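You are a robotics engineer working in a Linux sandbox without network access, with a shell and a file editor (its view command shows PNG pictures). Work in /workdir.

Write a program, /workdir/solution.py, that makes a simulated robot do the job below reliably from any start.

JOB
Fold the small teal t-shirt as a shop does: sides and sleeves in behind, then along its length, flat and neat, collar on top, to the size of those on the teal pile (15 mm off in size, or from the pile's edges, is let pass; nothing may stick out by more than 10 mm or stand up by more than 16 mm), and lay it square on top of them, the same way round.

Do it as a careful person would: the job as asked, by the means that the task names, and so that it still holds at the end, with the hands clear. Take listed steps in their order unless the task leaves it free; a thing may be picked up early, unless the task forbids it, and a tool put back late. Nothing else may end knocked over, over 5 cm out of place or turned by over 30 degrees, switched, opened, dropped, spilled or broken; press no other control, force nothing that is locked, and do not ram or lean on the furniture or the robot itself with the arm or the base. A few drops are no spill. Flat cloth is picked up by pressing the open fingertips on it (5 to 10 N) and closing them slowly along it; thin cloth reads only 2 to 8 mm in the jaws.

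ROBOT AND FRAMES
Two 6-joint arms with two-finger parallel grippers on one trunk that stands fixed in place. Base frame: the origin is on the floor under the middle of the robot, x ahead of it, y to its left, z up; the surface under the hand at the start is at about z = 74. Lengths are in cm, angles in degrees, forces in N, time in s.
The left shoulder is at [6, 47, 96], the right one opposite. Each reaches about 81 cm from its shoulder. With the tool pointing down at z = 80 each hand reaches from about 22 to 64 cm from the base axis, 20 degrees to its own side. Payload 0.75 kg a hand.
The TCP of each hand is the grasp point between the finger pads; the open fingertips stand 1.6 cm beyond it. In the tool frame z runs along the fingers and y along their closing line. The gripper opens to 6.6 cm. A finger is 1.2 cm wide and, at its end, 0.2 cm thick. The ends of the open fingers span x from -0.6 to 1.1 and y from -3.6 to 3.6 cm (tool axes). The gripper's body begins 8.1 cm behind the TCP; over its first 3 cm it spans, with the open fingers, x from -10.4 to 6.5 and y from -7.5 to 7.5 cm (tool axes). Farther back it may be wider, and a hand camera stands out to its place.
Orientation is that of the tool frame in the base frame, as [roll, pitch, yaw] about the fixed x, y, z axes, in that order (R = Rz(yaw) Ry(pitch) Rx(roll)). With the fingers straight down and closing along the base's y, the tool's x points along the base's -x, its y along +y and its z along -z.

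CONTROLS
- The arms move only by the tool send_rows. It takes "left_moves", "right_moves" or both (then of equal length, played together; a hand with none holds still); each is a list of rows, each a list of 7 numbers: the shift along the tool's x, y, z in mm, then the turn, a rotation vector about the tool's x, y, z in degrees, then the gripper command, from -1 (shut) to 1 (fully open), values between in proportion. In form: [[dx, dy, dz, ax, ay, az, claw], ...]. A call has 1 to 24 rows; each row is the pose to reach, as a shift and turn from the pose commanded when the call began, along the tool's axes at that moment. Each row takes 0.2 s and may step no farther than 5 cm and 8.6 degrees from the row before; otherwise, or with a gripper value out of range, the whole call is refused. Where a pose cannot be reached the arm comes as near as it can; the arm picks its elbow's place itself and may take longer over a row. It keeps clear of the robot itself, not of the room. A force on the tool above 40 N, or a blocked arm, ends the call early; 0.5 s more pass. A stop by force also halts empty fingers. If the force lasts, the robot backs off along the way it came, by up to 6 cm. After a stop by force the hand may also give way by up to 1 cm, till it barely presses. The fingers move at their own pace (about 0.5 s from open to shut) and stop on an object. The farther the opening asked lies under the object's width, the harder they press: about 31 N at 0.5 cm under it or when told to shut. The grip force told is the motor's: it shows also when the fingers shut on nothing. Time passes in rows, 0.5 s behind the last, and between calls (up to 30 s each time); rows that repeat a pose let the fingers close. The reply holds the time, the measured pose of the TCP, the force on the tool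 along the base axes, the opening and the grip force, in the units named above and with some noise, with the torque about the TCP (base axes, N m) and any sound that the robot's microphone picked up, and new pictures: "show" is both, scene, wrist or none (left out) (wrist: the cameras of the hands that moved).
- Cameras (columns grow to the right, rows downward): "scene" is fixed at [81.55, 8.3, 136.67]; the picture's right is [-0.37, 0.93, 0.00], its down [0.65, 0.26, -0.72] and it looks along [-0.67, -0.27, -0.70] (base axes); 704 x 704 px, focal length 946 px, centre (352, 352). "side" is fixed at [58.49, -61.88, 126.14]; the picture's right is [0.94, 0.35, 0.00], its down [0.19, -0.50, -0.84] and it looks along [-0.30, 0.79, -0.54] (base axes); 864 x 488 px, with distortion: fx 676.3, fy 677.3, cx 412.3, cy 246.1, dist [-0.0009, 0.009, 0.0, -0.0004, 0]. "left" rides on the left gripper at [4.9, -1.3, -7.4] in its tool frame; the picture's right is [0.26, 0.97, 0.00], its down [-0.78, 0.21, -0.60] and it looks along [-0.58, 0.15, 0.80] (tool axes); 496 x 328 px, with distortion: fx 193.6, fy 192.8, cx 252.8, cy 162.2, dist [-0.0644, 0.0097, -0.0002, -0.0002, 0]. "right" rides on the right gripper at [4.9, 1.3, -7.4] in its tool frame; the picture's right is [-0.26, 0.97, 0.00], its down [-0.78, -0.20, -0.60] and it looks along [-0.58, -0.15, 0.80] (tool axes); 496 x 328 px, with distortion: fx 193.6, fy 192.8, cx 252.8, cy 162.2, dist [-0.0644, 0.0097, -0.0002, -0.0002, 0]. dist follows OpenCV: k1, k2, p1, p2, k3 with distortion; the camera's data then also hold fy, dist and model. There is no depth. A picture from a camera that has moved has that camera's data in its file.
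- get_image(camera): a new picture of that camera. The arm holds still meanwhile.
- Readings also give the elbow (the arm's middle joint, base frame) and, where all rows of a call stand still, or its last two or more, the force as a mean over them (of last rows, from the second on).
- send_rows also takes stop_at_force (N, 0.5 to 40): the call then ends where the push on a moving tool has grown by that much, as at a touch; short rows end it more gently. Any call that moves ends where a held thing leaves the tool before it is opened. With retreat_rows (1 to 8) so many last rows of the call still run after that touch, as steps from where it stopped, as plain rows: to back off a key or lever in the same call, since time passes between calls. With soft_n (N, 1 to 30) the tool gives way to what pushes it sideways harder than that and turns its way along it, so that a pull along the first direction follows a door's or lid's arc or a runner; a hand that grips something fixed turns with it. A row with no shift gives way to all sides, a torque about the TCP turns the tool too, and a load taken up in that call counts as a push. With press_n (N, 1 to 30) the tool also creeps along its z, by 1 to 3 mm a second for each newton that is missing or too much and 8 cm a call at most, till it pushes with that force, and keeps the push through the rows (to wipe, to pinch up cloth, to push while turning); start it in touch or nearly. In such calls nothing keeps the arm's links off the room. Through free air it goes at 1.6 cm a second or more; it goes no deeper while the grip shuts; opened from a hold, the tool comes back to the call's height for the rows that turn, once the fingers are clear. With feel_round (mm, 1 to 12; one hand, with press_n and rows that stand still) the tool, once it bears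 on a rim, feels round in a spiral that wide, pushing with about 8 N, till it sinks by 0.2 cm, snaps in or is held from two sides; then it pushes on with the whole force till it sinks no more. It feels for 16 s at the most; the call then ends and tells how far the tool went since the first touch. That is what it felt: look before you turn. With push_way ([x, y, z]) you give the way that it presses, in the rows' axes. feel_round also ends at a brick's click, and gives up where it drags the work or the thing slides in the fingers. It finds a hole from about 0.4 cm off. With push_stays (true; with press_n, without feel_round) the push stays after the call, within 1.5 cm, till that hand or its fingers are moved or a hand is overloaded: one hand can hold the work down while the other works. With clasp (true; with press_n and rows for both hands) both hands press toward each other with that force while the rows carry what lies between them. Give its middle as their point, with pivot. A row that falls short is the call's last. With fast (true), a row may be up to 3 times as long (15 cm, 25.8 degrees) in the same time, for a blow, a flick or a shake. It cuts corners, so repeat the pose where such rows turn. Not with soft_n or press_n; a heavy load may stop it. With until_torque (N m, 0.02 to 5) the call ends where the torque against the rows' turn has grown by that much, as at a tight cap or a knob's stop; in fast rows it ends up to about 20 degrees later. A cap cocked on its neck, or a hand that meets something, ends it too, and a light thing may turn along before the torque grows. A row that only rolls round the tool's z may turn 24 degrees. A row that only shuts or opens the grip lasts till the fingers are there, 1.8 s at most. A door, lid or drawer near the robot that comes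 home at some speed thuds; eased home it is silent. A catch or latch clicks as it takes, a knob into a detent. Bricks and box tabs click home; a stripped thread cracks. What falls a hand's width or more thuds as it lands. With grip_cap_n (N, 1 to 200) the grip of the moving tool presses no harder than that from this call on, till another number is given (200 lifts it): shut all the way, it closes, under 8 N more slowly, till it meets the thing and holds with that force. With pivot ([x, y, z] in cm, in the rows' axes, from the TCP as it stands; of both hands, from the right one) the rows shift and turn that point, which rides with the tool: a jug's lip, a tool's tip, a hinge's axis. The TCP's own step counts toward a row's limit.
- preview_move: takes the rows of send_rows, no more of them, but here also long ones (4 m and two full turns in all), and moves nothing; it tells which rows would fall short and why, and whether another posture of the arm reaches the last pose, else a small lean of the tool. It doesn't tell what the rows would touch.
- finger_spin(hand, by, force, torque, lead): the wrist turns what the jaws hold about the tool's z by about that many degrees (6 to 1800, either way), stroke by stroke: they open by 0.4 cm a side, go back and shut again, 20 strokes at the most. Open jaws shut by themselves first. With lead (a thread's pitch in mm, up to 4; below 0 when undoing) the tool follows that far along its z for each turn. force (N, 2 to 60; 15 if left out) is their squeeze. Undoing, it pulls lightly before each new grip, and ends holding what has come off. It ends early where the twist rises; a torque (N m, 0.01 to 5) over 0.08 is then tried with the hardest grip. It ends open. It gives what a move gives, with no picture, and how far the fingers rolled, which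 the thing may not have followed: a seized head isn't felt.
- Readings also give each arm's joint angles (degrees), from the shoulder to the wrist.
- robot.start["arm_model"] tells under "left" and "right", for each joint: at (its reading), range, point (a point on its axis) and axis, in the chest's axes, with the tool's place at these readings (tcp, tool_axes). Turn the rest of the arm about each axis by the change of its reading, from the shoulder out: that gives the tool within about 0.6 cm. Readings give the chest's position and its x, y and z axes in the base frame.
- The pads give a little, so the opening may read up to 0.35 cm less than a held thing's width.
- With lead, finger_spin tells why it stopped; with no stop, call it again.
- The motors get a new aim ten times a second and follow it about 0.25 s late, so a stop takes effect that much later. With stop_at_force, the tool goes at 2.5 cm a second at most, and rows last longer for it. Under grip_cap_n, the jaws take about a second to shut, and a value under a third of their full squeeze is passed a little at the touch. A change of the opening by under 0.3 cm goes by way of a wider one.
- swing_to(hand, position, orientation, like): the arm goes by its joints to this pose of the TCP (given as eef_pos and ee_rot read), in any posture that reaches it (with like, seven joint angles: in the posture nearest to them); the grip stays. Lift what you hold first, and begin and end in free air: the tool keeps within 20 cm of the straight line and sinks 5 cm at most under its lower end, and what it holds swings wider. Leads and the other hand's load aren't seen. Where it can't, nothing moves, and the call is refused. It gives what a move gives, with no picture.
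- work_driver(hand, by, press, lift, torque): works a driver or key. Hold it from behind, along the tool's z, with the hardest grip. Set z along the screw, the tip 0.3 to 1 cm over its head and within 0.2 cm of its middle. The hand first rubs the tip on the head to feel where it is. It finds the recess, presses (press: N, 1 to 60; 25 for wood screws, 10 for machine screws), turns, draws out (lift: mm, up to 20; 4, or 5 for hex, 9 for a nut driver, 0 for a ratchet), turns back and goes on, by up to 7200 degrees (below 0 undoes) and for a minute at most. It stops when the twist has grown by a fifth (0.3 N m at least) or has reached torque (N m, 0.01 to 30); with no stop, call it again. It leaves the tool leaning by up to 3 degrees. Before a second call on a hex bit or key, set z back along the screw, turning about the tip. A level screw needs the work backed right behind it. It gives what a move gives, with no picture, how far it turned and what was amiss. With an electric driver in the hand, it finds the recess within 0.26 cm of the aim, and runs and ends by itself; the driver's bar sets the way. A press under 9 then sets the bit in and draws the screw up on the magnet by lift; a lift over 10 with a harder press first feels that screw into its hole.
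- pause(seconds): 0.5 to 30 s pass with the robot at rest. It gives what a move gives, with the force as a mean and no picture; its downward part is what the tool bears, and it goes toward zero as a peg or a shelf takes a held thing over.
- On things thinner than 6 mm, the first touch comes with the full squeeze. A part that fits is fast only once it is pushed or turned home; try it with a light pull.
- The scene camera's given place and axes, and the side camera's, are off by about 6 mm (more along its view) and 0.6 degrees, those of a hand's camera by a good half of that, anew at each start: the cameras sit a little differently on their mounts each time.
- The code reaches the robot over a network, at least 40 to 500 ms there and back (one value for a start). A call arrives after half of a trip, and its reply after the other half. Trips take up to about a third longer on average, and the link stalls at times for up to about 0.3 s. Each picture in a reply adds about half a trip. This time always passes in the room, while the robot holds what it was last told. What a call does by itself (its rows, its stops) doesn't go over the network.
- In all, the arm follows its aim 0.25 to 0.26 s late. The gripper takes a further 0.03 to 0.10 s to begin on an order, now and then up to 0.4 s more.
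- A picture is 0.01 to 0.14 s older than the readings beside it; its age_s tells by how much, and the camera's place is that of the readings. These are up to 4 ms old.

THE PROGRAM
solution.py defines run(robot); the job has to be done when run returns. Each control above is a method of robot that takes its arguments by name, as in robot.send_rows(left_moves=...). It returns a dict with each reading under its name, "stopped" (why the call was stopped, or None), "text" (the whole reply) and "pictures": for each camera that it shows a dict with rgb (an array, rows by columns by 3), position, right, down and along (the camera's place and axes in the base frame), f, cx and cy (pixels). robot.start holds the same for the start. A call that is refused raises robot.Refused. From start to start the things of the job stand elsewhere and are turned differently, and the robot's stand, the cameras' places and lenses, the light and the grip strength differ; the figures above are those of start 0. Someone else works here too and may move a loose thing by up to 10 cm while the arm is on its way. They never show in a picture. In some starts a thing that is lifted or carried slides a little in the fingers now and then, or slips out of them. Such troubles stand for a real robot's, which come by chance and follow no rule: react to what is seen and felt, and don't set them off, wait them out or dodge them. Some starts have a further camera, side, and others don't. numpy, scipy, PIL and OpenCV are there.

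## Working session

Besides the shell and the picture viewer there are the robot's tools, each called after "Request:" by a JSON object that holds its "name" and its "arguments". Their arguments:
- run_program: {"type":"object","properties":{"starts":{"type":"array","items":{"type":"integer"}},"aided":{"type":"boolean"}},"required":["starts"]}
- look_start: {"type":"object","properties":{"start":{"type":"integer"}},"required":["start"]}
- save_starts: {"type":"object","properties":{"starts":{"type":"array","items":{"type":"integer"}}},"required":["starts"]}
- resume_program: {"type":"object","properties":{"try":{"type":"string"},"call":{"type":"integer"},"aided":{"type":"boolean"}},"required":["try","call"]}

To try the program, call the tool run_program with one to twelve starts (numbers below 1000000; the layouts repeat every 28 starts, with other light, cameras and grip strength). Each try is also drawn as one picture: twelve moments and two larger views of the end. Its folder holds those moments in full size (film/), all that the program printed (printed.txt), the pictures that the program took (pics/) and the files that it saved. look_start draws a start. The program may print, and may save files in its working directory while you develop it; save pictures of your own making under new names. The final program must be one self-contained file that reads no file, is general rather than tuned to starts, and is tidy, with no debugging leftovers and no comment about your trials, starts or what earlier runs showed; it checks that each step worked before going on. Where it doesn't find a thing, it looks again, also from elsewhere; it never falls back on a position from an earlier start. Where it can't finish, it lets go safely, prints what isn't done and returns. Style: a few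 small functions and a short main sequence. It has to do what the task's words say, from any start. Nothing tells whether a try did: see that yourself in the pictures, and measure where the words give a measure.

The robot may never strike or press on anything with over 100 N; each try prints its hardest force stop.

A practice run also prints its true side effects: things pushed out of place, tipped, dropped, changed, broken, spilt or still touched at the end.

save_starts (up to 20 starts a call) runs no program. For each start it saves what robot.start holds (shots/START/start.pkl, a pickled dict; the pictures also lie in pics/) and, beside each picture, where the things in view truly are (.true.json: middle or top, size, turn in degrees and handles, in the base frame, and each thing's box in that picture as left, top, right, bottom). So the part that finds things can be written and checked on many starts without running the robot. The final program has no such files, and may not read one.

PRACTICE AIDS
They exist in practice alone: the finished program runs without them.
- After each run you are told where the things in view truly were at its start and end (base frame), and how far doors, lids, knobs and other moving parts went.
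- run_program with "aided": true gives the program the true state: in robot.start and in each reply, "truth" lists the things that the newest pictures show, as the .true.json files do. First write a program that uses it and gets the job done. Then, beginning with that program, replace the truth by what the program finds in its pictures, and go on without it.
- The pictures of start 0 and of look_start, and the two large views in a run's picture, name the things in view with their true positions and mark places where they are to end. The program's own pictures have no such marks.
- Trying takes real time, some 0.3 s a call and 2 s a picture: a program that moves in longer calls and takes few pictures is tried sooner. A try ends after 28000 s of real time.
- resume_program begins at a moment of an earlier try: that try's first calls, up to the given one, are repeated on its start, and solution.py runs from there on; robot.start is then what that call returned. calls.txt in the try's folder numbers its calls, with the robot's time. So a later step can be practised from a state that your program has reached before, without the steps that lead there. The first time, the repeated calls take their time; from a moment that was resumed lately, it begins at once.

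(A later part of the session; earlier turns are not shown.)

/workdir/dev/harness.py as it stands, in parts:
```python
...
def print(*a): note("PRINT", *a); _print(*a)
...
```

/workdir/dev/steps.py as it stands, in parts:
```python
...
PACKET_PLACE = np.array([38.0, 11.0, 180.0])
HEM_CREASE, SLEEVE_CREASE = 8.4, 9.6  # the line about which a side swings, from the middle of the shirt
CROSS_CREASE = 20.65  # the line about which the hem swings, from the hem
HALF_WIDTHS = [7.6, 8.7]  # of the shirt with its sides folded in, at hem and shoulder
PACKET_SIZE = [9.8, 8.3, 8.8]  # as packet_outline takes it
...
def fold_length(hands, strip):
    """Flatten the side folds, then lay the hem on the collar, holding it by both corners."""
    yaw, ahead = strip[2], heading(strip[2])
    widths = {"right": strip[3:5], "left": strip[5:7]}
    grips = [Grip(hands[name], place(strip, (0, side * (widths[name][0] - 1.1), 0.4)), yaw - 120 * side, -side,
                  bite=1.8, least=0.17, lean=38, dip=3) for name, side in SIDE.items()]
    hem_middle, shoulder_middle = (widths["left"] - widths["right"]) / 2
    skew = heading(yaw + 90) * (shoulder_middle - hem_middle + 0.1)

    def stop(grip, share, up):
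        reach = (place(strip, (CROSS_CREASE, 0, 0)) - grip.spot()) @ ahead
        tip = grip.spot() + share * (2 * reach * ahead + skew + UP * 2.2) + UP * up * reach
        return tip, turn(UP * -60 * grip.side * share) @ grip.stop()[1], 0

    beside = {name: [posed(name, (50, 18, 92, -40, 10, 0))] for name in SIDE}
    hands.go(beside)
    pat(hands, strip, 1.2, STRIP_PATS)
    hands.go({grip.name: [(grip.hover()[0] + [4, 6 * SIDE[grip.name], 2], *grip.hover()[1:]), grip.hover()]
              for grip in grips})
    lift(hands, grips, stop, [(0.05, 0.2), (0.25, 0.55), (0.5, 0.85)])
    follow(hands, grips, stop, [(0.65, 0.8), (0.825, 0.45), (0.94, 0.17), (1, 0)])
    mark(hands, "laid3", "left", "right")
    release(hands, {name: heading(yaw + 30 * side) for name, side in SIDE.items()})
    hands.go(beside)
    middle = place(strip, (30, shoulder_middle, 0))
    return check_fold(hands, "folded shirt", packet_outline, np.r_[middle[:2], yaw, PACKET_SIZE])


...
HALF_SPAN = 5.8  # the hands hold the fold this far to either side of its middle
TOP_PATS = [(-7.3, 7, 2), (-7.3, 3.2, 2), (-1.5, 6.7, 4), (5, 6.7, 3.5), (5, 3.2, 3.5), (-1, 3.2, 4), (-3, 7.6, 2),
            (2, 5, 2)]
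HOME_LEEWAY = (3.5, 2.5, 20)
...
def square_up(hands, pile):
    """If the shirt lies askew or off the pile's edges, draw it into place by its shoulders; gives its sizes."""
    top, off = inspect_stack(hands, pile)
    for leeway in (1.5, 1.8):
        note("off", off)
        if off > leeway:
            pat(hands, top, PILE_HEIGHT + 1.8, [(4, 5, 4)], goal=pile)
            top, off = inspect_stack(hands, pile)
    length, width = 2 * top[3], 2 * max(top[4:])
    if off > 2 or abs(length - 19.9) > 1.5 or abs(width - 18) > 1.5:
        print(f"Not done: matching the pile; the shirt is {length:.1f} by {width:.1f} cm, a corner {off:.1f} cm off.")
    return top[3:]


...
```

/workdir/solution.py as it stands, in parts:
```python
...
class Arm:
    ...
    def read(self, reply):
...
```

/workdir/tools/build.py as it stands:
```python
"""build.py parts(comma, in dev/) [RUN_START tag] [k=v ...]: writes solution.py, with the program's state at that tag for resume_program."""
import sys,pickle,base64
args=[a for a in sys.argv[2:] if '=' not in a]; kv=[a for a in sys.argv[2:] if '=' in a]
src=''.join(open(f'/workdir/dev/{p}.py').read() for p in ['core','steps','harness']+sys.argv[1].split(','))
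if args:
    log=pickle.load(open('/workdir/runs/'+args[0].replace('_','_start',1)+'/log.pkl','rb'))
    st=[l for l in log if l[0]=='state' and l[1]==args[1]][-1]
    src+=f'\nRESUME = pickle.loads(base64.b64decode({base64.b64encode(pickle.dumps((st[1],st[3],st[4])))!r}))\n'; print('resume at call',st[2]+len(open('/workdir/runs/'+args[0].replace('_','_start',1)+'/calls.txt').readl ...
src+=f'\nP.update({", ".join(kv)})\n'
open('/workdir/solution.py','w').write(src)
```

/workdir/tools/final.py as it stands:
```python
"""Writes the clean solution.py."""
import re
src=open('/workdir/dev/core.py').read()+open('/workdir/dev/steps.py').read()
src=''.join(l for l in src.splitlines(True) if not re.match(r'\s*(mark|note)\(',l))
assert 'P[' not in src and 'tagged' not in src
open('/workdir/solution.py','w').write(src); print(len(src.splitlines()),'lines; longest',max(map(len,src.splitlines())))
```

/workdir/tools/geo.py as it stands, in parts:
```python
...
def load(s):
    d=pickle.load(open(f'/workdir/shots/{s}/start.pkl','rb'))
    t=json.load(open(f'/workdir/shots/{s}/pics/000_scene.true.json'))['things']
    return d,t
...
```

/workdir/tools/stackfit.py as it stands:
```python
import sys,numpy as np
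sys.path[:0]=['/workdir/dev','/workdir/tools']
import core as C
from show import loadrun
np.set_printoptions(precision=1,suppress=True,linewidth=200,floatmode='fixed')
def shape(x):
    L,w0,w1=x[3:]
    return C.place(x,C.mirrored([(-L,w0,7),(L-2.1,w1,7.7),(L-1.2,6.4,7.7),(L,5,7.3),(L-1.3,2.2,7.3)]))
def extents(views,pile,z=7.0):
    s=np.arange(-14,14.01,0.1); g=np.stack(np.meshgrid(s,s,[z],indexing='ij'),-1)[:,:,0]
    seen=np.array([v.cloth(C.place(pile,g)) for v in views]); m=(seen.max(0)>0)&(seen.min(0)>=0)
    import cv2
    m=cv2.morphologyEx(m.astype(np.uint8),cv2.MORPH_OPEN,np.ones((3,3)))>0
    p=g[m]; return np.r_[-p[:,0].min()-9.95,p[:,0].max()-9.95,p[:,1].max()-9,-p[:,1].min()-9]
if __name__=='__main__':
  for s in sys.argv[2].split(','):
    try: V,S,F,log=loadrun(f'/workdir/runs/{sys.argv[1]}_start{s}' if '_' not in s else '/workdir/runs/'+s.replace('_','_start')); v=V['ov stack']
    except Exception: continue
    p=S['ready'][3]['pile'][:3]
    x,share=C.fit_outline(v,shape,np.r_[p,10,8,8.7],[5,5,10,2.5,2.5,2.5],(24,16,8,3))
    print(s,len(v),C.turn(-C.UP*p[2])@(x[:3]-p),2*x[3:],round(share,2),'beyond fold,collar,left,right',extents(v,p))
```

```bash
cd /workdir; cat tools/nudges.py | head -30; timeout 280 python tools/nudges.py 024 2>&1 | cut -c1-230 | head -40
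```

```text
import sys,glob,pickle,re,numpy as np
sys.path[:0]=['/workdir/dev','/workdir/tools']
import core as C
from show import loadrun
from stackfit import extents
np.set_printoptions(precision=1,suppress=True,linewidth=220,floatmode='fixed',sign=' ')
loc=lambda q,f:((np.array(q)-[f[0],f[1],74])@C.turn(C.UP*f[2]))
for run in sys.argv[1:]:
  for d in sorted(glob.glob(f'/workdir/runs/{run}_start*')):
    try: V,S,F,log=loadrun(d); v=V['ov stack']
    except Exception: continue
    p=S.get('truepile',S['ready'])[3]['pile'][:3]
    print(d.split('/')[-1],re.findall(r"'miss': (\(.*?\))",open(d+'/notes.txt').readline()),'pile',p)
    T={};TT=[]
    for l in log:
        if l[0]=='call' and l[3].get('truth'):
            for t in l[3]['truth']:
                if 'neck' in t or t['centre'][2]>78: T['neck' in t]=t
        if l[0]=='mark' and l[1]=='fit stack': TT.append(dict(T))
    tag='stack'
    for T in TT:
        x=S['fit '+tag][3]['x']; tp=np.r_[T[False]['centre'][:2],T[False]['yaw']+90]; t=T[True]
        near=abs(x[1]-p[1])<5
        print('   ','fit',C.turn(-C.UP*p[2])@(x[:3]-p) if near else 'home',2*x[3:],'neck',loc(t['neck'],tp),'hem',loc(t['own_corners'][0],tp)[:2],loc(t['own_corners'][1],tp)[:2],'mid',loc(t['centre'],tp)[:2],'ext F,C,L,R',extents(V['ov '+tag],p) if near else '','pile',loc([*tp[:2],0],p)[:2],round(tp[2]-p[2],1),'top',t['top_z'])
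        tag+='+'
024_start700 ['(0, 0, 6)'] pile [ 42.5 -17.5  18.2]
    fit [ 0.7  0.8  4.5] [ 20.1  15.6  18.9] neck [ 10.5   0.4   5.3] hem [  5.6  10.1] [ 8.8 -4.6] mid [ 0.3  0.6] ext F,C,L,R [-0.1  0.3  1.9 -1.0] pile [-0.5  0.5] -0.2 top 83.4
    fit [ 0.7  0.7  2.6] [ 20.2  16.0  18.8] neck [ 10.4   0.2   5.5] hem [  5.8  10.2] [ 8.6 -5.0] mid [ 0.3  0.6] ext F,C,L,R [-0.0  0.4  2.0 -0.8] pile [-0.5  0.5] -0.2 top 83.4
024_start703 ['(0, 0, -6)'] pile [ 36.3 -17.1  -5.8]
    fit [-0.4 -0.9 -2.5] [ 19.9  18.0  19.5] neck [ 8.4 -0.8  6.9] hem [ 9.5  4.5] [ 8.3 -8.1] mid [-1.0 -1.0] ext F,C,L,R [ 0.6 -0.2 -0.5  1.7] pile [-0.4  0.2] -0.2 top 82.7
    fit [-0.5 -0.5 -1.4] [ 19.8  17.5  19.8] neck [ 8.5 -0.1  6.6] hem [ 9.4  5.3] [ 8.4 -8.0] mid [-0.9 -0.8] ext F,C,L,R [ 0.6 -0.4 -0.1  1.4] pile [-0.4  0.2] -0.2 top 82.7
024_start707 ['(-1.6, 0, 0)'] pile [ 40.3 -17.6  13.5]
    fit [-1.3 -0.2 -4.3] [ 20.3  16.5  19.8] neck [ 8.1 -1.1  6.3] hem [ 6.4  6.8] [ 4.1 -7.5] mid [-1.9 -0.6] ext F,C,L,R [ 1.8 -0.9  0.1  1.2] pile [-0.0  0.3] 0.5 top 83.0
    fit [-0.8  0.0 -2.4] [ 20.6  16.5  19.7] neck [ 8.7 -0.4  6.3] hem [ 6.7  7.4] [ 4.4 -7.5] mid [-1.6 -0.4] ext F,C,L,R [ 1.3 -0.7  0.5  0.7] pile [-0.0  0.3] 0.5 top 82.9
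024_start708 ['(1.6, 0, 0)'] pile [ 36.9 -17.2  -5.7]
    fit [ 1.4 -0.1 -3.0] [ 19.9  15.9  18.7] neck [11.1 -0.4  5.2] hem [ 10.6   5.1] [ 9.0 -7.6] mid [ 1.7 -0.2] ext F,C,L,R [-0.9  1.3 -0.4  0.5] pile [ 0.0  0.6] 0.7 top 82.9
024_start709 ['(0, 1.5, 0)'] pile [ 37.7 -17.5  13.2]
    fit [-0.2  1.5  1.9] [ 20.4  17.5  19.8] neck [ 9.0  1.4  6.3] hem [ 7.7  9.2] [ 7.2 -3.8] mid [-0.8  1.6] ext F,C,L,R [ 0.4 -0.2  2.6 -1.0] pile [-0.7  0.1] -0.2 top 82.8
    fit [ 0.0  1.1 -2.6] [ 20.6  17.1  19.6] neck [ 9.3  0.6  6.3] hem [ 8.0  8.7] [ 7.2 -4.5] mid [-0.6  1.4] ext F,C,L,R [ 0.5  0.0  1.8 -0.4] pile [-0.7  0.0] -1.2 top 82.8
024_start710 ['(0, -1.5, 0)'] pile [ 41.0 -18.3  18.9]
    fit [-0.6 -1.0  0.0] [ 20.2  16.6  18.3] neck [ 8.6 -0.8  6.5] hem [ 8.4  3.4] [ 8.6 -7.4] mid [-1.2 -1.5] ext F,C,L,R [ 0.8 -0.9 -1.0  1.0] pile [-0.3  0.4] 0.1 top 82.9
024_start713 ['(-1, 0, 5)'] pile [ 40.4 -17.6  19.2]
    fit [-1.3  1.1  4.0] [ 20.1  16.2  19.0] neck [ 7.6  1.6  6.6] hem [ 7.1  8.6] [ 8.1 -2.2] mid [-1.9  1.1] ext F,C,L,R [ 1.5 -1.3  1.7 -1.1] pile [ 0.1  0.0] -0.2 top 82.8
    fit [-1.0  0.9  3.0] [ 20.3  15.9  19.3] neck [ 8.1  0.8  6.5] hem [ 7.4  8.2] [ 8.4 -2.7] mid [-1.6  0.8] ext F,C,L,R [ 1.3 -0.9  1.6 -0.9] pile [ 0.1  0.0] -0.2 top 82.8
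    fit [-0.9  0.8  3.0] [ 20.2  15.7  19.4] neck [ 8.3  0.3  6.5] hem [ 7.5  7.8] [ 8.5 -2.7] mid [-1.5  0.6] ext F,C,L,R [ 1.1 -0.8  1.5 -0.8] pile [ 0.1  0.0] -0.2 top 83.0
024_start715 ['(1, 0, -5)'] pile [ 41.4 -17.5  21.0]
    fit [ 0.9 -0.7 -5.5] [ 20.2  16.3  19.2] neck [10.2 -1.3  6.1] hem [ 8.3  3.2] [ 8.3 -9.1] mid [ 0.1 -0.9] ext F,C,L,R [-0.6  0.7 -0.4  1.4] pile [ 0.1  0.1] -0.0 top 83.0
    fit [ 0.5 -0.5 -5.3] [ 19.8  16.6  19.3] neck [ 9.5 -0.2  6.3] hem [ 7.8  4.0] [ 8.3 -8.8] mid [-0.2 -0.6] ext F,C,L,R [-0.5  0.3 -0.3  1.3] pile [ 0.1  0.1] -0.0 top 83.0
    fit [ 0.4 -0.3 -4.9] [ 19.8  16.5  19.8] neck [ 9.4  0.1  6.3] hem [ 7.9  4.0] [ 8.3 -8.7] mid [-0.3 -0.4] ext F,C,L,R [-0.5  0.1 -0.2  1.3] pile [ 0.1  0.1] -0.0 top 83.2
024_start718 ['(0, 0, 9)'] pile [ 37.7 -16.9  -4.0]
    fit [-0.1  1.6 11.9] [ 20.2  17.4  19.7] neck [ 8.7  4.2  6.3] hem [ 7.1  9.8] [ 7.1 -3.4] mid [-1.0  1.6] ext F,C,L,R [ 1.0  0.0  3.1 -0.5] pile [ 0.5  0.5] 0.0 top 83.3
    fit [ 0.1  0.9  5.9] [ 20.0  17.5  19.1] neck [ 9.3  2.3  6.3] hem [ 7.6  9.1] [ 6.7 -4.7] mid [-0.8  1.1] ext F,C,L,R [ 0.5 -0.1  1.7 -0.4] pile [ 0.4  0.3] -2.0 top 83.4
    fit [ 0.1  0.6  3.6] [ 19.9  17.7  18.9] neck [ 9.2  1.4  6.3] hem [ 7.6  8.8] [ 6.7 -5.1] mid [-0.8  0.8] ext F,C,L,R [ 0.4 -0.1  1.3 -0.3] pile [ 0.4  0.3] -2.0 top 83.5
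024_start720 ['(0, 0, -9)'] pile [ 34.8 -16.8  -4.6]
    fit [-0.3 -1.5 -8.7] [ 20.3  16.8  19.2] neck [ 8.9 -3.4  6.3] hem [ 7.7  2.5] [ 6.1 -9.3] mid [-1.0 -1.7] ext F,C,L,R [ 0.8  0.1 -1.0  2.6] pile [-0.6 -0.1] -0.4 top 83.0
024_start723 ['(-1, -1, 0)'] pile [ 34.9 -17.0  -5.1]
    fit [-1.3 -0.9 -1.0] [ 20.1  16.4  19.5] neck [ 7.7  0.4  6.3] hem [ 6.4  3.3] [ 6.6 -8.2] mid [-2.2 -1.4] ext F,C,L,R [ 1.4 -1.3 -0.7  1.5] pile [-0.2 -0.1] 0.1 top 82.7
    fit [-1.2 -0.8  0.5] [ 20.1  16.4  19.9] neck [ 7.8  1.3  6.3] hem [ 6.4  3.5] [ 6.7 -8.0] mid [-2.1 -1.3] ext F,C,L,R [ 1.4 -1.0 -0.3  1.5] pile [-0.2 -0.1] 0.1 top 82.8
024_start724 ['(0, 0.7, 4)'] pile [ 41.9 -17.5  21.0]
    fit [ 0.4  1.6  4.8] [ 20.0  17.3  19.1] neck [ 9.6  3.4  6.4] hem [ 9.1  8.0] [10.1 -3.3] mid [-0.1  2.1] ext F,C,L,R [-0.1  0.8  2.4 -1.5] pile [-0.5 -0.0] 0.0 top 82.8
    fit [ 0.4  1.3  3.3] [ 20.0  17.4  18.2] neck [ 9.3  2.3  6.5] hem [ 9.2  7.6] [ 9.6 -4.2] mid [-0.2  1.8] ext F,C,L,R [-0.2  0.2  1.8 -1.4] pile [-0.5 -0.0] 0.0 top 83.0
    fit [ 0.3  1.1 -0.1] [ 19.9  18.1  17.6] neck [ 9.5  1.4  6.4] hem [ 9.4  7.3] [ 9.5 -4.5] mid [-0.1  1.4] ext F,C,L,R [-0.3  0.2  1.1 -1.1] pile [-0.5 -0.1] -1.0 top 83.1
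```

```bash
cd /workdir; timeout 500 python tools/judge.py 025 | cut -c1-200
```

```text
1008 8 fit [-0.1  0.4  1.1] [ 20.5  15.5  20.8] share 0.83 off 0.6 beyond fold,collar,left,right [ 0.6  0.2  1.1  0.6] length,width [ 20.7  19.7]
1009 4 fit [-0.2 -0.1  2.7] [ 20.3  16.6  20.5] share 0.89 off 0.8 beyond fold,collar,left,right [ 0.4 -0.1  1.0  0.7] length,width [ 20.2  19.7]
1010 8 fit [ 0.2  0.8  0.3] [ 20.9  16.2  19.4] share 0.78 off 0.9 beyond fold,collar,left,right [ 0.2  0.1  1.1  0.0] length,width [ 20.2  19.1]
1011 4 fit [-0.6  0.0 -0.0] [ 20.4  17.6  20.2] share 0.80 off 0.6 beyond fold,collar,left,right [ 1.0 -0.5  0.5  1.1] length,width [ 20.4  19.6]
1012 4 fit [-0.1 -0.2  1.7] [ 20.3  15.3  19.4] share 0.83 off 0.6 beyond fold,collar,left,right [ 0.6 -0.1  0.2  0.4] length,width [ 20.4  18.6]
1013 8 fit [ 0.7 -0.4 -1.3] [ 20.5  15.4  21.6] share 0.90 off 1.1 beyond fold,collar,left,right [-0.5  0.6  0.7  1.7] length,width [ 20.0  20.4]
1014 4 fit [-0.2  0.6  0.1] [ 20.2  16.6  18.1] share 0.83 off 0.6 beyond fold,collar,left,right [ 0.7 -0.6  0.1 -0.7] length,width [ 20.0  17.4]
1015 4 fit [ 0.0  0.5 -0.6] [ 20.6  16.2  18.3] share 0.83 off 0.6 beyond fold,collar,left,right [ 0.3 -0.1  0.6 -0.4] length,width [ 20.1  18.2]
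1016 8 fit [-0.0  0.3  1.4] [ 20.5  16.0  19.0] share 0.94 off 0.6 beyond fold,collar,left,right [ 0.5  0.2  0.4 -0.2] length,width [ 20.6  18.2]
1017 8 fit [ 0.7 -0.1 -2.2] [ 20.8  16.5  18.4] share 0.89 off 1.2 beyond fold,collar,left,right [-0.3  0.0 -0.3  0.4] length,width [ 19.6  18.1]
1018 4 fit [ 0.1  0.2  1.8] [ 20.3  17.0  19.1] share 0.84 off 0.6 beyond fold,collar,left,right [ 0.3 -0.1  0.8  0.0] length,width [ 20.1  18.8]
1019 4 fit [ 0.6 -0.3 -1.6] [ 20.1  16.4  19.1] share 0.90 off 1.0 beyond fold,collar,left,right [-0.4 -0.1 -0.1  0.8] length,width [ 19.4  18.7]
```

```bash
cd /workdir; python tools/creep.py -v 034; python tools/flare.py -v 034; python tools/skew.py 034 756,757,758,759,761,763,766,767,768,772,775,776 2>&1 | cut -c1-200 | head -14
```

```text
('fit side1', 'hover', 'pinched', 'laid3', 'fit packet', 'ready', 'pinched2', 'hung', 'placed', 'patted')
034  756  0 [  2.2   2.0   1.6   3.0   2.4   2.5   3.0   4.3   6.5   6.3] ['[(11.5,']
034  757  1 [  3.2   3.3   2.8   4.7   3.8   4.1   4.1   3.8   4.1   4.4] ['[(11.5,']
034  758  2 [  3.6   3.7   2.6   6.0   5.3   5.4   5.8   7.1   9.2   9.0] ['[(11.5,']
034  759  3 [  2.0   2.1   1.8   3.4   2.2   2.4   2.6   2.7   5.1   5.0] ['[(11.5,']
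034  761  5 [  1.4   1.7   0.9   3.1   2.6   2.8   2.9   2.2   2.1   2.1] ['[(11.5,']
034  763  7 [  3.5   3.8   3.7   5.1   4.7   4.5   4.5   6.5   6.7   6.5] ['[(11.5,']
034  766 10 [  3.6   3.3   2.4   6.5   6.5   6.7   7.2  10.1  12.1  12.0] ['[(11.5,']
034  767 11 [  1.8   1.7   1.1   1.9   1.4   1.7   1.9   5.7   8.1   8.0] ['[(11.5,']
034  768 12 [  4.2   4.5   3.3   5.5   4.7   5.2   5.4   8.4   9.3   9.5] ['[(11.5,']
034  772 16 [  4.1   3.7   3.0   5.0   4.4   4.4   4.7   8.7  10.6  10.9] ['[(11.5,']
034  775 19 [  3.7   3.8   2.8   8.4   7.5   7.6   7.7   9.5  10.7  10.7] ['[(11.5,']
034  776 20 [  3.8   3.9   3.0   7.0   6.7   6.9   7.1   7.2   9.6   9.6] ['[(11.5,']
034 mean    [  3.1   3.1   2.4   5.0   4.4   4.5   4.7   6.3   7.8   7.8]
034 step sd [  0.9   0.2   0.3   1.4   0.3   0.2   0.2   1.5   0.9   0.2]
 756 [ 6.2  8.0  8.3  8.4] [ 0.5 -1.6  0.3] [ 0.9 -1.2 -0.1] [-0.0 -4.2 -2.0] [ 3.0 -3.2  0.8]
 757 [ 7.3  8.0  8.7  8.7] [ 0.9 -2.2 -0.3] [ 1.7 -2.3  0.2] [ 0.4 -3.3 -0.9] [ 2.9 -1.5  1.6]
 758 [ 8.3  7.4  8.4  8.5] [ 2.6 -0.9  0.1] [ 1.8 -3.6 -0.1] [ 2.3 -4.6 -1.9] [ 5.5 -3.4  0.3]
 759 [ 7.0  7.6  8.9  7.9] [ 0.5 -1.1 -0.0] [ 1.1 -1.2  0.3] [ 0.1 -2.1 -0.3] [ 2.7 -1.9  1.6]
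 761 [ 7.6  6.6  8.9  9.1] [ 1.1  0.0  0.2] [ 1.5 -1.2 -0.0] [-0.1 -1.9  0.2] [ 0.3 -1.8  1.2]
 763 [ 6.9  8.5  9.1  8.5] [ 0.5 -2.6  0.4] [ 1.6 -2.9 -0.0] [ 2.7 -3.7 -0.3] [ 3.9 -2.6  1.2]
 766 [ 7.9  8.1  8.9  8.6] [ 1.0 -2.5  0.0] [ 2.9 -3.6  0.3] [ 4.6 -5.4 -1.1] [ 6.3 -5.6  0.0]
 767 [ 6.9  7.4  9.3  8.9] [ 0.3 -1.4 -0.2] [ 0.3 -1.3  0.1] [ 0.9 -4.6 -0.7] [ 2.3 -5.4  0.2]
 768 [ 7.7  8.2  8.7  9.1] [ 2.3 -1.7  0.2] [ 2.6 -2.6  0.2] [ 3.7 -4.6 -0.1] [ 6.2 -3.3  1.6]
 772 [ 7.7  8.1  8.6  8.3] [ 1.3 -2.7 -0.6] [ 2.4 -2.0 -0.1] [ 4.6 -4.0 -1.1] [ 7.0 -3.9  0.6]
 775 [ 7.4  8.1  8.8  8.7] [ 1.4 -2.2 -0.4] [ 1.7 -5.7 -0.5] [ 2.1 -7.3 -1.9] [ 5.0 -5.6 -0.1]
 776 [ 7.6  8.0  8.7  8.3] [ 0.9 -2.7 -0.3] [ 2.8 -3.7  0.1] [ 2.9 -4.1 -0.5] [ 6.5 -3.0  0.7]
034 hemL,R,shL,R [ 7.4  7.8  8.8  8.6] [ 1.1 -1.8 -0.1] [ 1.8 -2.6  0.0] [ 2.0 -4.2 -0.9] [ 4.3 -3.4  0.8]
034 hemL,R,shL,R [ 0.5  0.5  0.3  0.3] [ 0.7  0.8  0.3] [ 0.7  1.3  0.2] [ 1.7  1.4  0.7] [ 2.0  1.4  0.6]
756 packet [ 37.   11.3 179.8   9.6   8.1   8.6] pile [ 42.5 -17.3  18.7]
   ready          L[-8.7 20.8 25.9] R[ -8.8 -25.5  20. ] neck[-18.2  -0.1   0.1] mid[-9.2  0.2  1.1] hem[-18.1   0.9   0.5][-19.3  -1.2   0.1]
   pressed left   L[-1.3  5.9  0.9] R[-1.7 -5.9  8. ] neck[-18.    0.2   0.1] mid[-9.   0.3  1. ] hem[-17.9   1.3   0.5][-19.2  -0.8   0.2]
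   pinched left   L[-3.2  5.8  1. ] R[-1.8 -5.9  7.9] neck[-17.9   0.3   0.2] mid[-9.2  0.5  1.1] hem[-17.8   1.7   0.5][-19.1  -0.8   0.1]
   pressed right  L[-3.3  5.8  1. ] R[-1.4 -5.9  0.5] neck[-18.    0.1   0.2] mid[-9.2  0.5  1.1] hem[-17.9   1.5   0.4][-19.1  -1.    0.1]
   pinched right  L[-3.3  5.8  1. ] R[-2.9 -5.8  0.6] neck[-17.5  -0.6   0.2] mid[-9.   0.3  1.1] hem[-17.7   0.9   0.5][-18.6  -1.9   0.1]
   hung           L[12.3  5.8 27.8] R[12.5 -5.8 29.2] neck[13.5 -2.  12.5] mid[12.  -0.2 22.6] hem[11.  -0.  13.1][11.5 -4.2 13.9]
   placed         L[-6.2  5.8  8.2] R[-6.2 -5.7  8.3] neck[7.9 0.5 6.6] mid[-1.4  0.8  7.8] hem[6.9 2.9 7.3][ 6.5 -3.5  6.5]
   poured         L[-9.5  5.9 13.5] R[-9.6 -5.8 13.6] neck[8.  0.2 6.4] mid[-1.7  0.7  7.7] hem[7.1 2.9 7.2][ 6.5 -3.6  6.5]
   patted         L[-1.3  3.6 10.6] R[-1.1 -3.3 11.2] neck[8.1 0.8 6.6] mid[-1.8  0.8  7.4] hem[7.1 3.  6.9][ 6.5 -3.2  6.7]
757 packet [ 37.4  11.3 178.2   9.5   8.3   8.8] pile [ 34.7 -17.1  -5.1]
   ready          L[-9.6 20.8 26. ] R[-15.7 -25.9  20. ] neck[-17.4   0.2   0.2] mid[-8.3 -0.1  1.1] hem[-17.2   1.7   0.4][-18.1  -2.3   0.3]
   pressed left   L[-1.6  5.9  1. ] R[-1.7 -5.8  8. ] neck[-17.3   0.3   0.2] mid[-8.2 -0.   1. ] hem[-17.1   1.8   0.4][-18.1  -2.2   0.3]
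   pinched left   L[-3.4  5.8  1. ] R[-1.7 -5.9  7.9] neck[-17.1   0.9   0.2] mid[-8.1  0.3  1.1] hem[-16.7   2.4   0.4][-17.8  -1.6   0.3]
```

```bash
cd /workdir; python - <<'E'
p='dev/steps.py'; s=open(p).read()
def rep(a,b):
    global s
    if b in s and a not in s: return
    assert s.count(a)==1,(a,s.count(a)); s=s.replace(a,b)
rep("HEM_CREASE, SLEEVE_CREASE = 8.4, 9.6","HEM_CREASE, SLEEVE_CREASE = 8.2, 9.65")
rep("(shoulder_middle - hem_middle + 0.1)","(shoulder_middle - hem_middle - 0.25)")
rep("TOP_PATS = [(-7.3, 7, 2), (-7.3, 3.2, 2), (-1.5, 6.7, 4), (5, 6.7, 3.5), (5, 3.2, 3.5), (-1, 3.2, 4), (-3, 7.6, 2),\n            (2, 5, 2)]",
    "TOP_PATS = [(-7.3, 7, 2), (-7.3, 3.2, 2), (-1.5, 6.7, 4), (5, 6.7, 3.5), (5, 3.2, 3.5), (-1, 3.2, 4),\n            (-3, 7.6, 2), (2, 5, 2), (-7, 7.2, 2)]")
rep("for leeway in (1.5, 1.8):","for leeway in (1.3, 1.7):")
rep("HALF_WIDTHS = [7.6, 8.7]","HALF_WIDTHS = [7.4, 8.7]")
open(p,'w').write(s)
E
python tools/build.py v39; timeout 500 python tools/dry.py 3 27 2>&1 | cut -c1-250 | tail; tail -3 tmp/dry/notes.txt | cut -c1-150; python tools/final.py; cp solution.py dev/old/final_042.py; diff dev/old/final_039.py solution.py
```

```text
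3 t 495 l margin [99  0 34 78 14 41] q5 11 [131 5s] laid3 t 194.8 l [ q2 [0 0s] {'off': 1.4, 'cfold r margin [98  0 29 78 14 18] q5 12 [131 5s] laid3 t 194.8 l [ q2 [285 8s] patted t 447.0 l 
27 t 524 l margin [100   0  34  77  14  41] q5 17 [142 5s] laid3 t 219.0 l [ q2 [0 0s] {'off': 1.4, 'cfold r margin [98  0 28 76 14 13] q5 7 [142 5s] laid3 t 219.0 l [ q2 [312 8s] ov pile t 509.8 l
[323 8s]       truth [[19.9, -27.8, 74.2], [18.9, 2.4, 74.3], [49.2, 11.4, 74.3], [50.8, -34.6, 74.3]] [57.9, -11.4, 74.2] 74.8
[323 8s]       pile [[32.7, -47.5, 79.1, 18.0], [32.0, -47.3, 77.0, 19.0], [32.8, -47.6, 75.0, 16.0]]
[323 8s] end
961 lines; longest 120
707c707
< HEM_CREASE, SLEEVE_CREASE = 8.3, 9.7  # the line about which a side swings, from the middle of the shirt
---
> HEM_CREASE, SLEEVE_CREASE = 8.2, 9.65  # the line about which a side swings, from the middle of the shirt
709c709,710
< HALF_WIDTH = 8.6
---
> HALF_WIDTHS = [7.4, 8.7]  # of the shirt with its sides folded in, at hem and shoulder
> PACKET_SIZE = [9.8, 8.3, 8.8]  # as packet_outline takes it
734,735c735,737
< def check_sizes(found, wanted):
<     if np.abs(found[3:] - wanted).max() > 3:
---
> def check_fold(hands, what, shape, expected):
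>     found = locate(hands, what, shape, expected)
>     if np.abs(found - expected)[3:].max() > 3:
766c768
<     return check_sizes(locate(hands, "shirt", shirt_outline, np.r_[shirt, HALF_WIDTH, HALF_WIDTH]), HALF_WIDTH)
---
>     return check_fold(hands, "shirt", shirt_outline, np.r_[shirt, HALF_WIDTHS])
776c778
<     skew = heading(yaw + 90) * (shoulder_middle - hem_middle + 0.1)
---
>     skew = heading(yaw + 90) * (shoulder_middle - hem_middle - 0.25)
792,793c794,795
<     middle, size = place(strip, (30, shoulder_middle, 0)), [9.8, HALF_WIDTH, HALF_WIDTH]
<     return check_sizes(locate(hands, "folded shirt", packet_outline, [*middle[:2], yaw, *size]), size)
---
>     middle = place(strip, (30, shoulder_middle, 0))
>     return check_fold(hands, "folded shirt", packet_outline, np.r_[middle[:2], yaw, PACKET_SIZE])
811,812c813,814
< TOP_PATS = [(-7.3, 7, 2), (-7.3, 3.2, 2), (-1.5, 6.7, 4), (5, 6.7, 3.5), (5, 3.2, 3.5), (-1, 3.2, 4), (-3, 7.6, 2),
<             (2, 5, 2)]
---
> TOP_PATS = [(-7.3, 7, 2), (-7.3, 3.2, 2), (-1.5, 6.7, 4), (5, 6.7, 3.5), (5, 3.2, 3.5), (-1, 3.2, 4),
>             (-3, 7.6, 2), (2, 5, 2), (-7, 7.2, 2)]
882c884
<     follow(hands, grips, stop, [(pile, -4, 8.4, True), (pile, -8, 4.6, True), (pile, -9.9, 2.1, True)], 7)
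---
>     follow(hands, grips, stop, [(pile, -4, 8.4, True), (pile, -8, 4.6, True), (pile, -9.8, 2.1, True)], 7)
897c899
<     for leeway in (1.5, 1.8):
---
>     for leeway in (1.3, 1.7):
901c903
<     length, width = 2 * top[3], top[4] + top[5]
---
>     length, width = 2 * top[3], 2 * max(top[4:])
```

```bash
cd /workdir; grep -h -B1 '!!' runs/041_start*/notes.txt runs/034_start*/notes.txt | cut -c1-200 | head -40; python - <<'E'
import pickle,glob,numpy as np
for d in sorted(glob.glob('/workdir/runs/034_start*')+glob.glob('/workdir/runs/041_start*')):
    log=pickle.load(open(d+'/log.pkl','rb')); i=[k for k,l in enumerate(log) if l[0]=='state' and l[1]=='laid3'][0]
    c=[l for l in log[:i] if l[0]=='call' and 'clock' in l[3]][-1:]+[l for l in log[i:] if l[0]=='call' and 'clock' in l[3]][:1]
    print(d[-12:],*[np.array(x[3][n+'_joint angles'])[4:].round().astype(int) for n in('left','right') for x in c],[len(x[2]['left_moves']) for x in c])
E
```

```text
[37 70s] survey [29.89, -12.87, 1.64] [0.23, 0.32, 0.21, inf, 0.21, 0.43, 0.31, 0.3, inf, 0.13, 0.22, 0.25, 0.35, 0.24, 0.42, 0.36, 0.22, 0.17] [1.51, 0.22, -0.3, -3.24, -2.59, -1.64, -0.27, -0.13, 0.
[40 124s] !! None ['left hand out of reach, approached as far as the arm can: row 16 (row 16: joint 2 at its end (1 is at the shoulder); short by 0.6 cm and 2.0 degrees)']
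--
[70 289s]       truth [[28.0, -13.8, 74.1], [25.2, 14.1, 74.2], [55.4, 23.3, 74.1], [57.1, -21.9, 74.5]] [64.2, 0.7, 74.2] 75.5
[71 314s] !! stopped in row 9 (left hand): the held thing left the tool; the commanded pose is now the measured one []
--
[119 707s]       truth [[27.1, -2.3, 75.9], [26.8, 0.2, 75.7], [55.3, -4.1, 76.3], [55.5, 5.6, 75.3]] [63.2, 0.8, 74.2] 76.7
[122 732s] !! None ['right hand out of reach, approached as far as the arm can: row 6 (row 6: joint 2 at its end (1 is at the shoulder); short by 0.0 cm and 0.0 degrees)']
--
[109 630s]       truth [[28.9, -1.8, 76.4], [28.6, 1.6, 75.8], [57.6, -4.5, 76.0], [56.4, 4.2, 75.5]] [65.3, 0.7, 74.2] 76.4
[112 661s] !! None ['left hand out of reach, approached as far as the arm can: row 8 (row 8: joint 2 at its end (1 is at the shoulder); short by 0.0 cm and 0.0 degrees)', 'right hand out of reach, app
--
[103 613s]       truth [[28.3, -1.8, 75.3], [28.6, 2.5, 75.5], [57.1, -4.6, 76.3], [57.4, 6.7, 75.2]] [64.9, 0.8, 74.2] 76.4
[106 638s] !! None ['right hand out of reach, approached as far as the arm can: row 6 (row 6: joint 2 at its end (1 is at the shoulder); short by 0.0 cm and 0.0 degrees)']
--
[158 1070s]       truth [[29.1, -3.2, 75.0], [28.6, 1.8, 75.5], [56.4, -4.7, 76.3], [56.1, 5.3, 75.1]] [64.5, 0.7, 74.2] 76.3
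[160 1141s] !! None ['right hand out of reach, approached as far as the arm can: row 14 (row 14: joint 2 at its end (1 is at the shoulder); short by 0.8 cm and 1.0 degrees)']
034_start756 [ 28  35 -43] [ 28  36 -42] [ 24  41 -43] [ 24  41 -44] [14, 8]
034_start757 [ 28  35 -49] [ 27  35 -49] [ 31  28 -41] [ 29  32 -39] [14, 8]
034_start758 [ 22  36 -43] [ 22  36 -43] [ 27  33 -47] [ 26  35 -46] [14, 8]
034_start759 [ 20  36 -39] [ 20  38 -40] [ 37  23 -56] [ 31  29 -50] [15, 11]
034_start761 [ 24  34 -44] [ 23  36 -44] [ 25  29 -47] [ 25  32 -47] [14, 8]
034_start763 [ 20  42 -42] [ 20  42 -42] [ 22  41 -43] [ 22  42 -43] [14, 8]
034_start766 [ 24  36 -48] [ 26  37 -50] [ 33  26 -53] [ 29  30 -49] [14, 8]
034_start767 [ 27  38 -48] [ 28  38 -48] [ 29  29 -38] [ 27  32 -37] [14, 8]
034_start768 [ 19  37 -40] [ 19  38 -41] [ 30  27 -50] [ 28  31 -48] [14, 8]
034_start772 [ 26  39 -42] [ 26  39 -43] [ 25  32 -48] [ 24  34 -47] [14, 8]
034_start775 [ 28  39 -46] [ 28  39 -46] [ 23  37 -41] [ 23  36 -42] [14, 8]
034_start776 [ 25  36 -46] [ 26  36 -46] [ 23  36 -47] [ 23  37 -46] [14, 8]
041_start784 [ 25  42 -38] [ 24  45 -37] [ 26  38 -47] [ 26  39 -47] [14, 8]
041_start785 [ 27  36 -48] [ 27  35 -47] [ 31  31 -41] [ 30  34 -40] [14, 8]
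041_start786 [ 25  35 -47] [ 25  35 -47] [ 23  39 -40] [ 22  40 -40] [14, 8]
041_start787 [ 20  40 -41] [ 21  38 -43] [ 28  33 -46] [ 27  36 -45] [14, 8]
041_start789 [ 23  39 -43] [ 23  38 -43] [ 24  32 -46] [ 23  34 -45] [14, 8]
041_start794 [ 24  39 -48] [ 24  39 -48] [ 31  28 -50] [ 28  33 -48] [14, 8]
041_start796 [ 20  34 -43] [ 21  36 -44] [ 27  30 -45] [ 25  34 -42] [14, 8]
041_start800 [ 24  40 -39] [ 25  40 -40] [ 24  33 -48] [ 24  35 -48] [14, 8]
041_start804 [ 21  39 -41] [ 22  38 -42] [ 24  37 -49] [ 24  38 -49] [14, 8]
041_start807 [ 33  38 -47] [ 32  38 -46] [ 23  29 -47] [ 23  33 -47] [14, 8]
041_start808 [ 23  36 -46] [ 23  37 -46] [ 22  36 -46] [ 21  37 -45] [14, 8]
041_start810 [ 26  38 -41] [ 26  38 -42] [ 25  33 -44] [ 23  33 -42] [14, 8]
```

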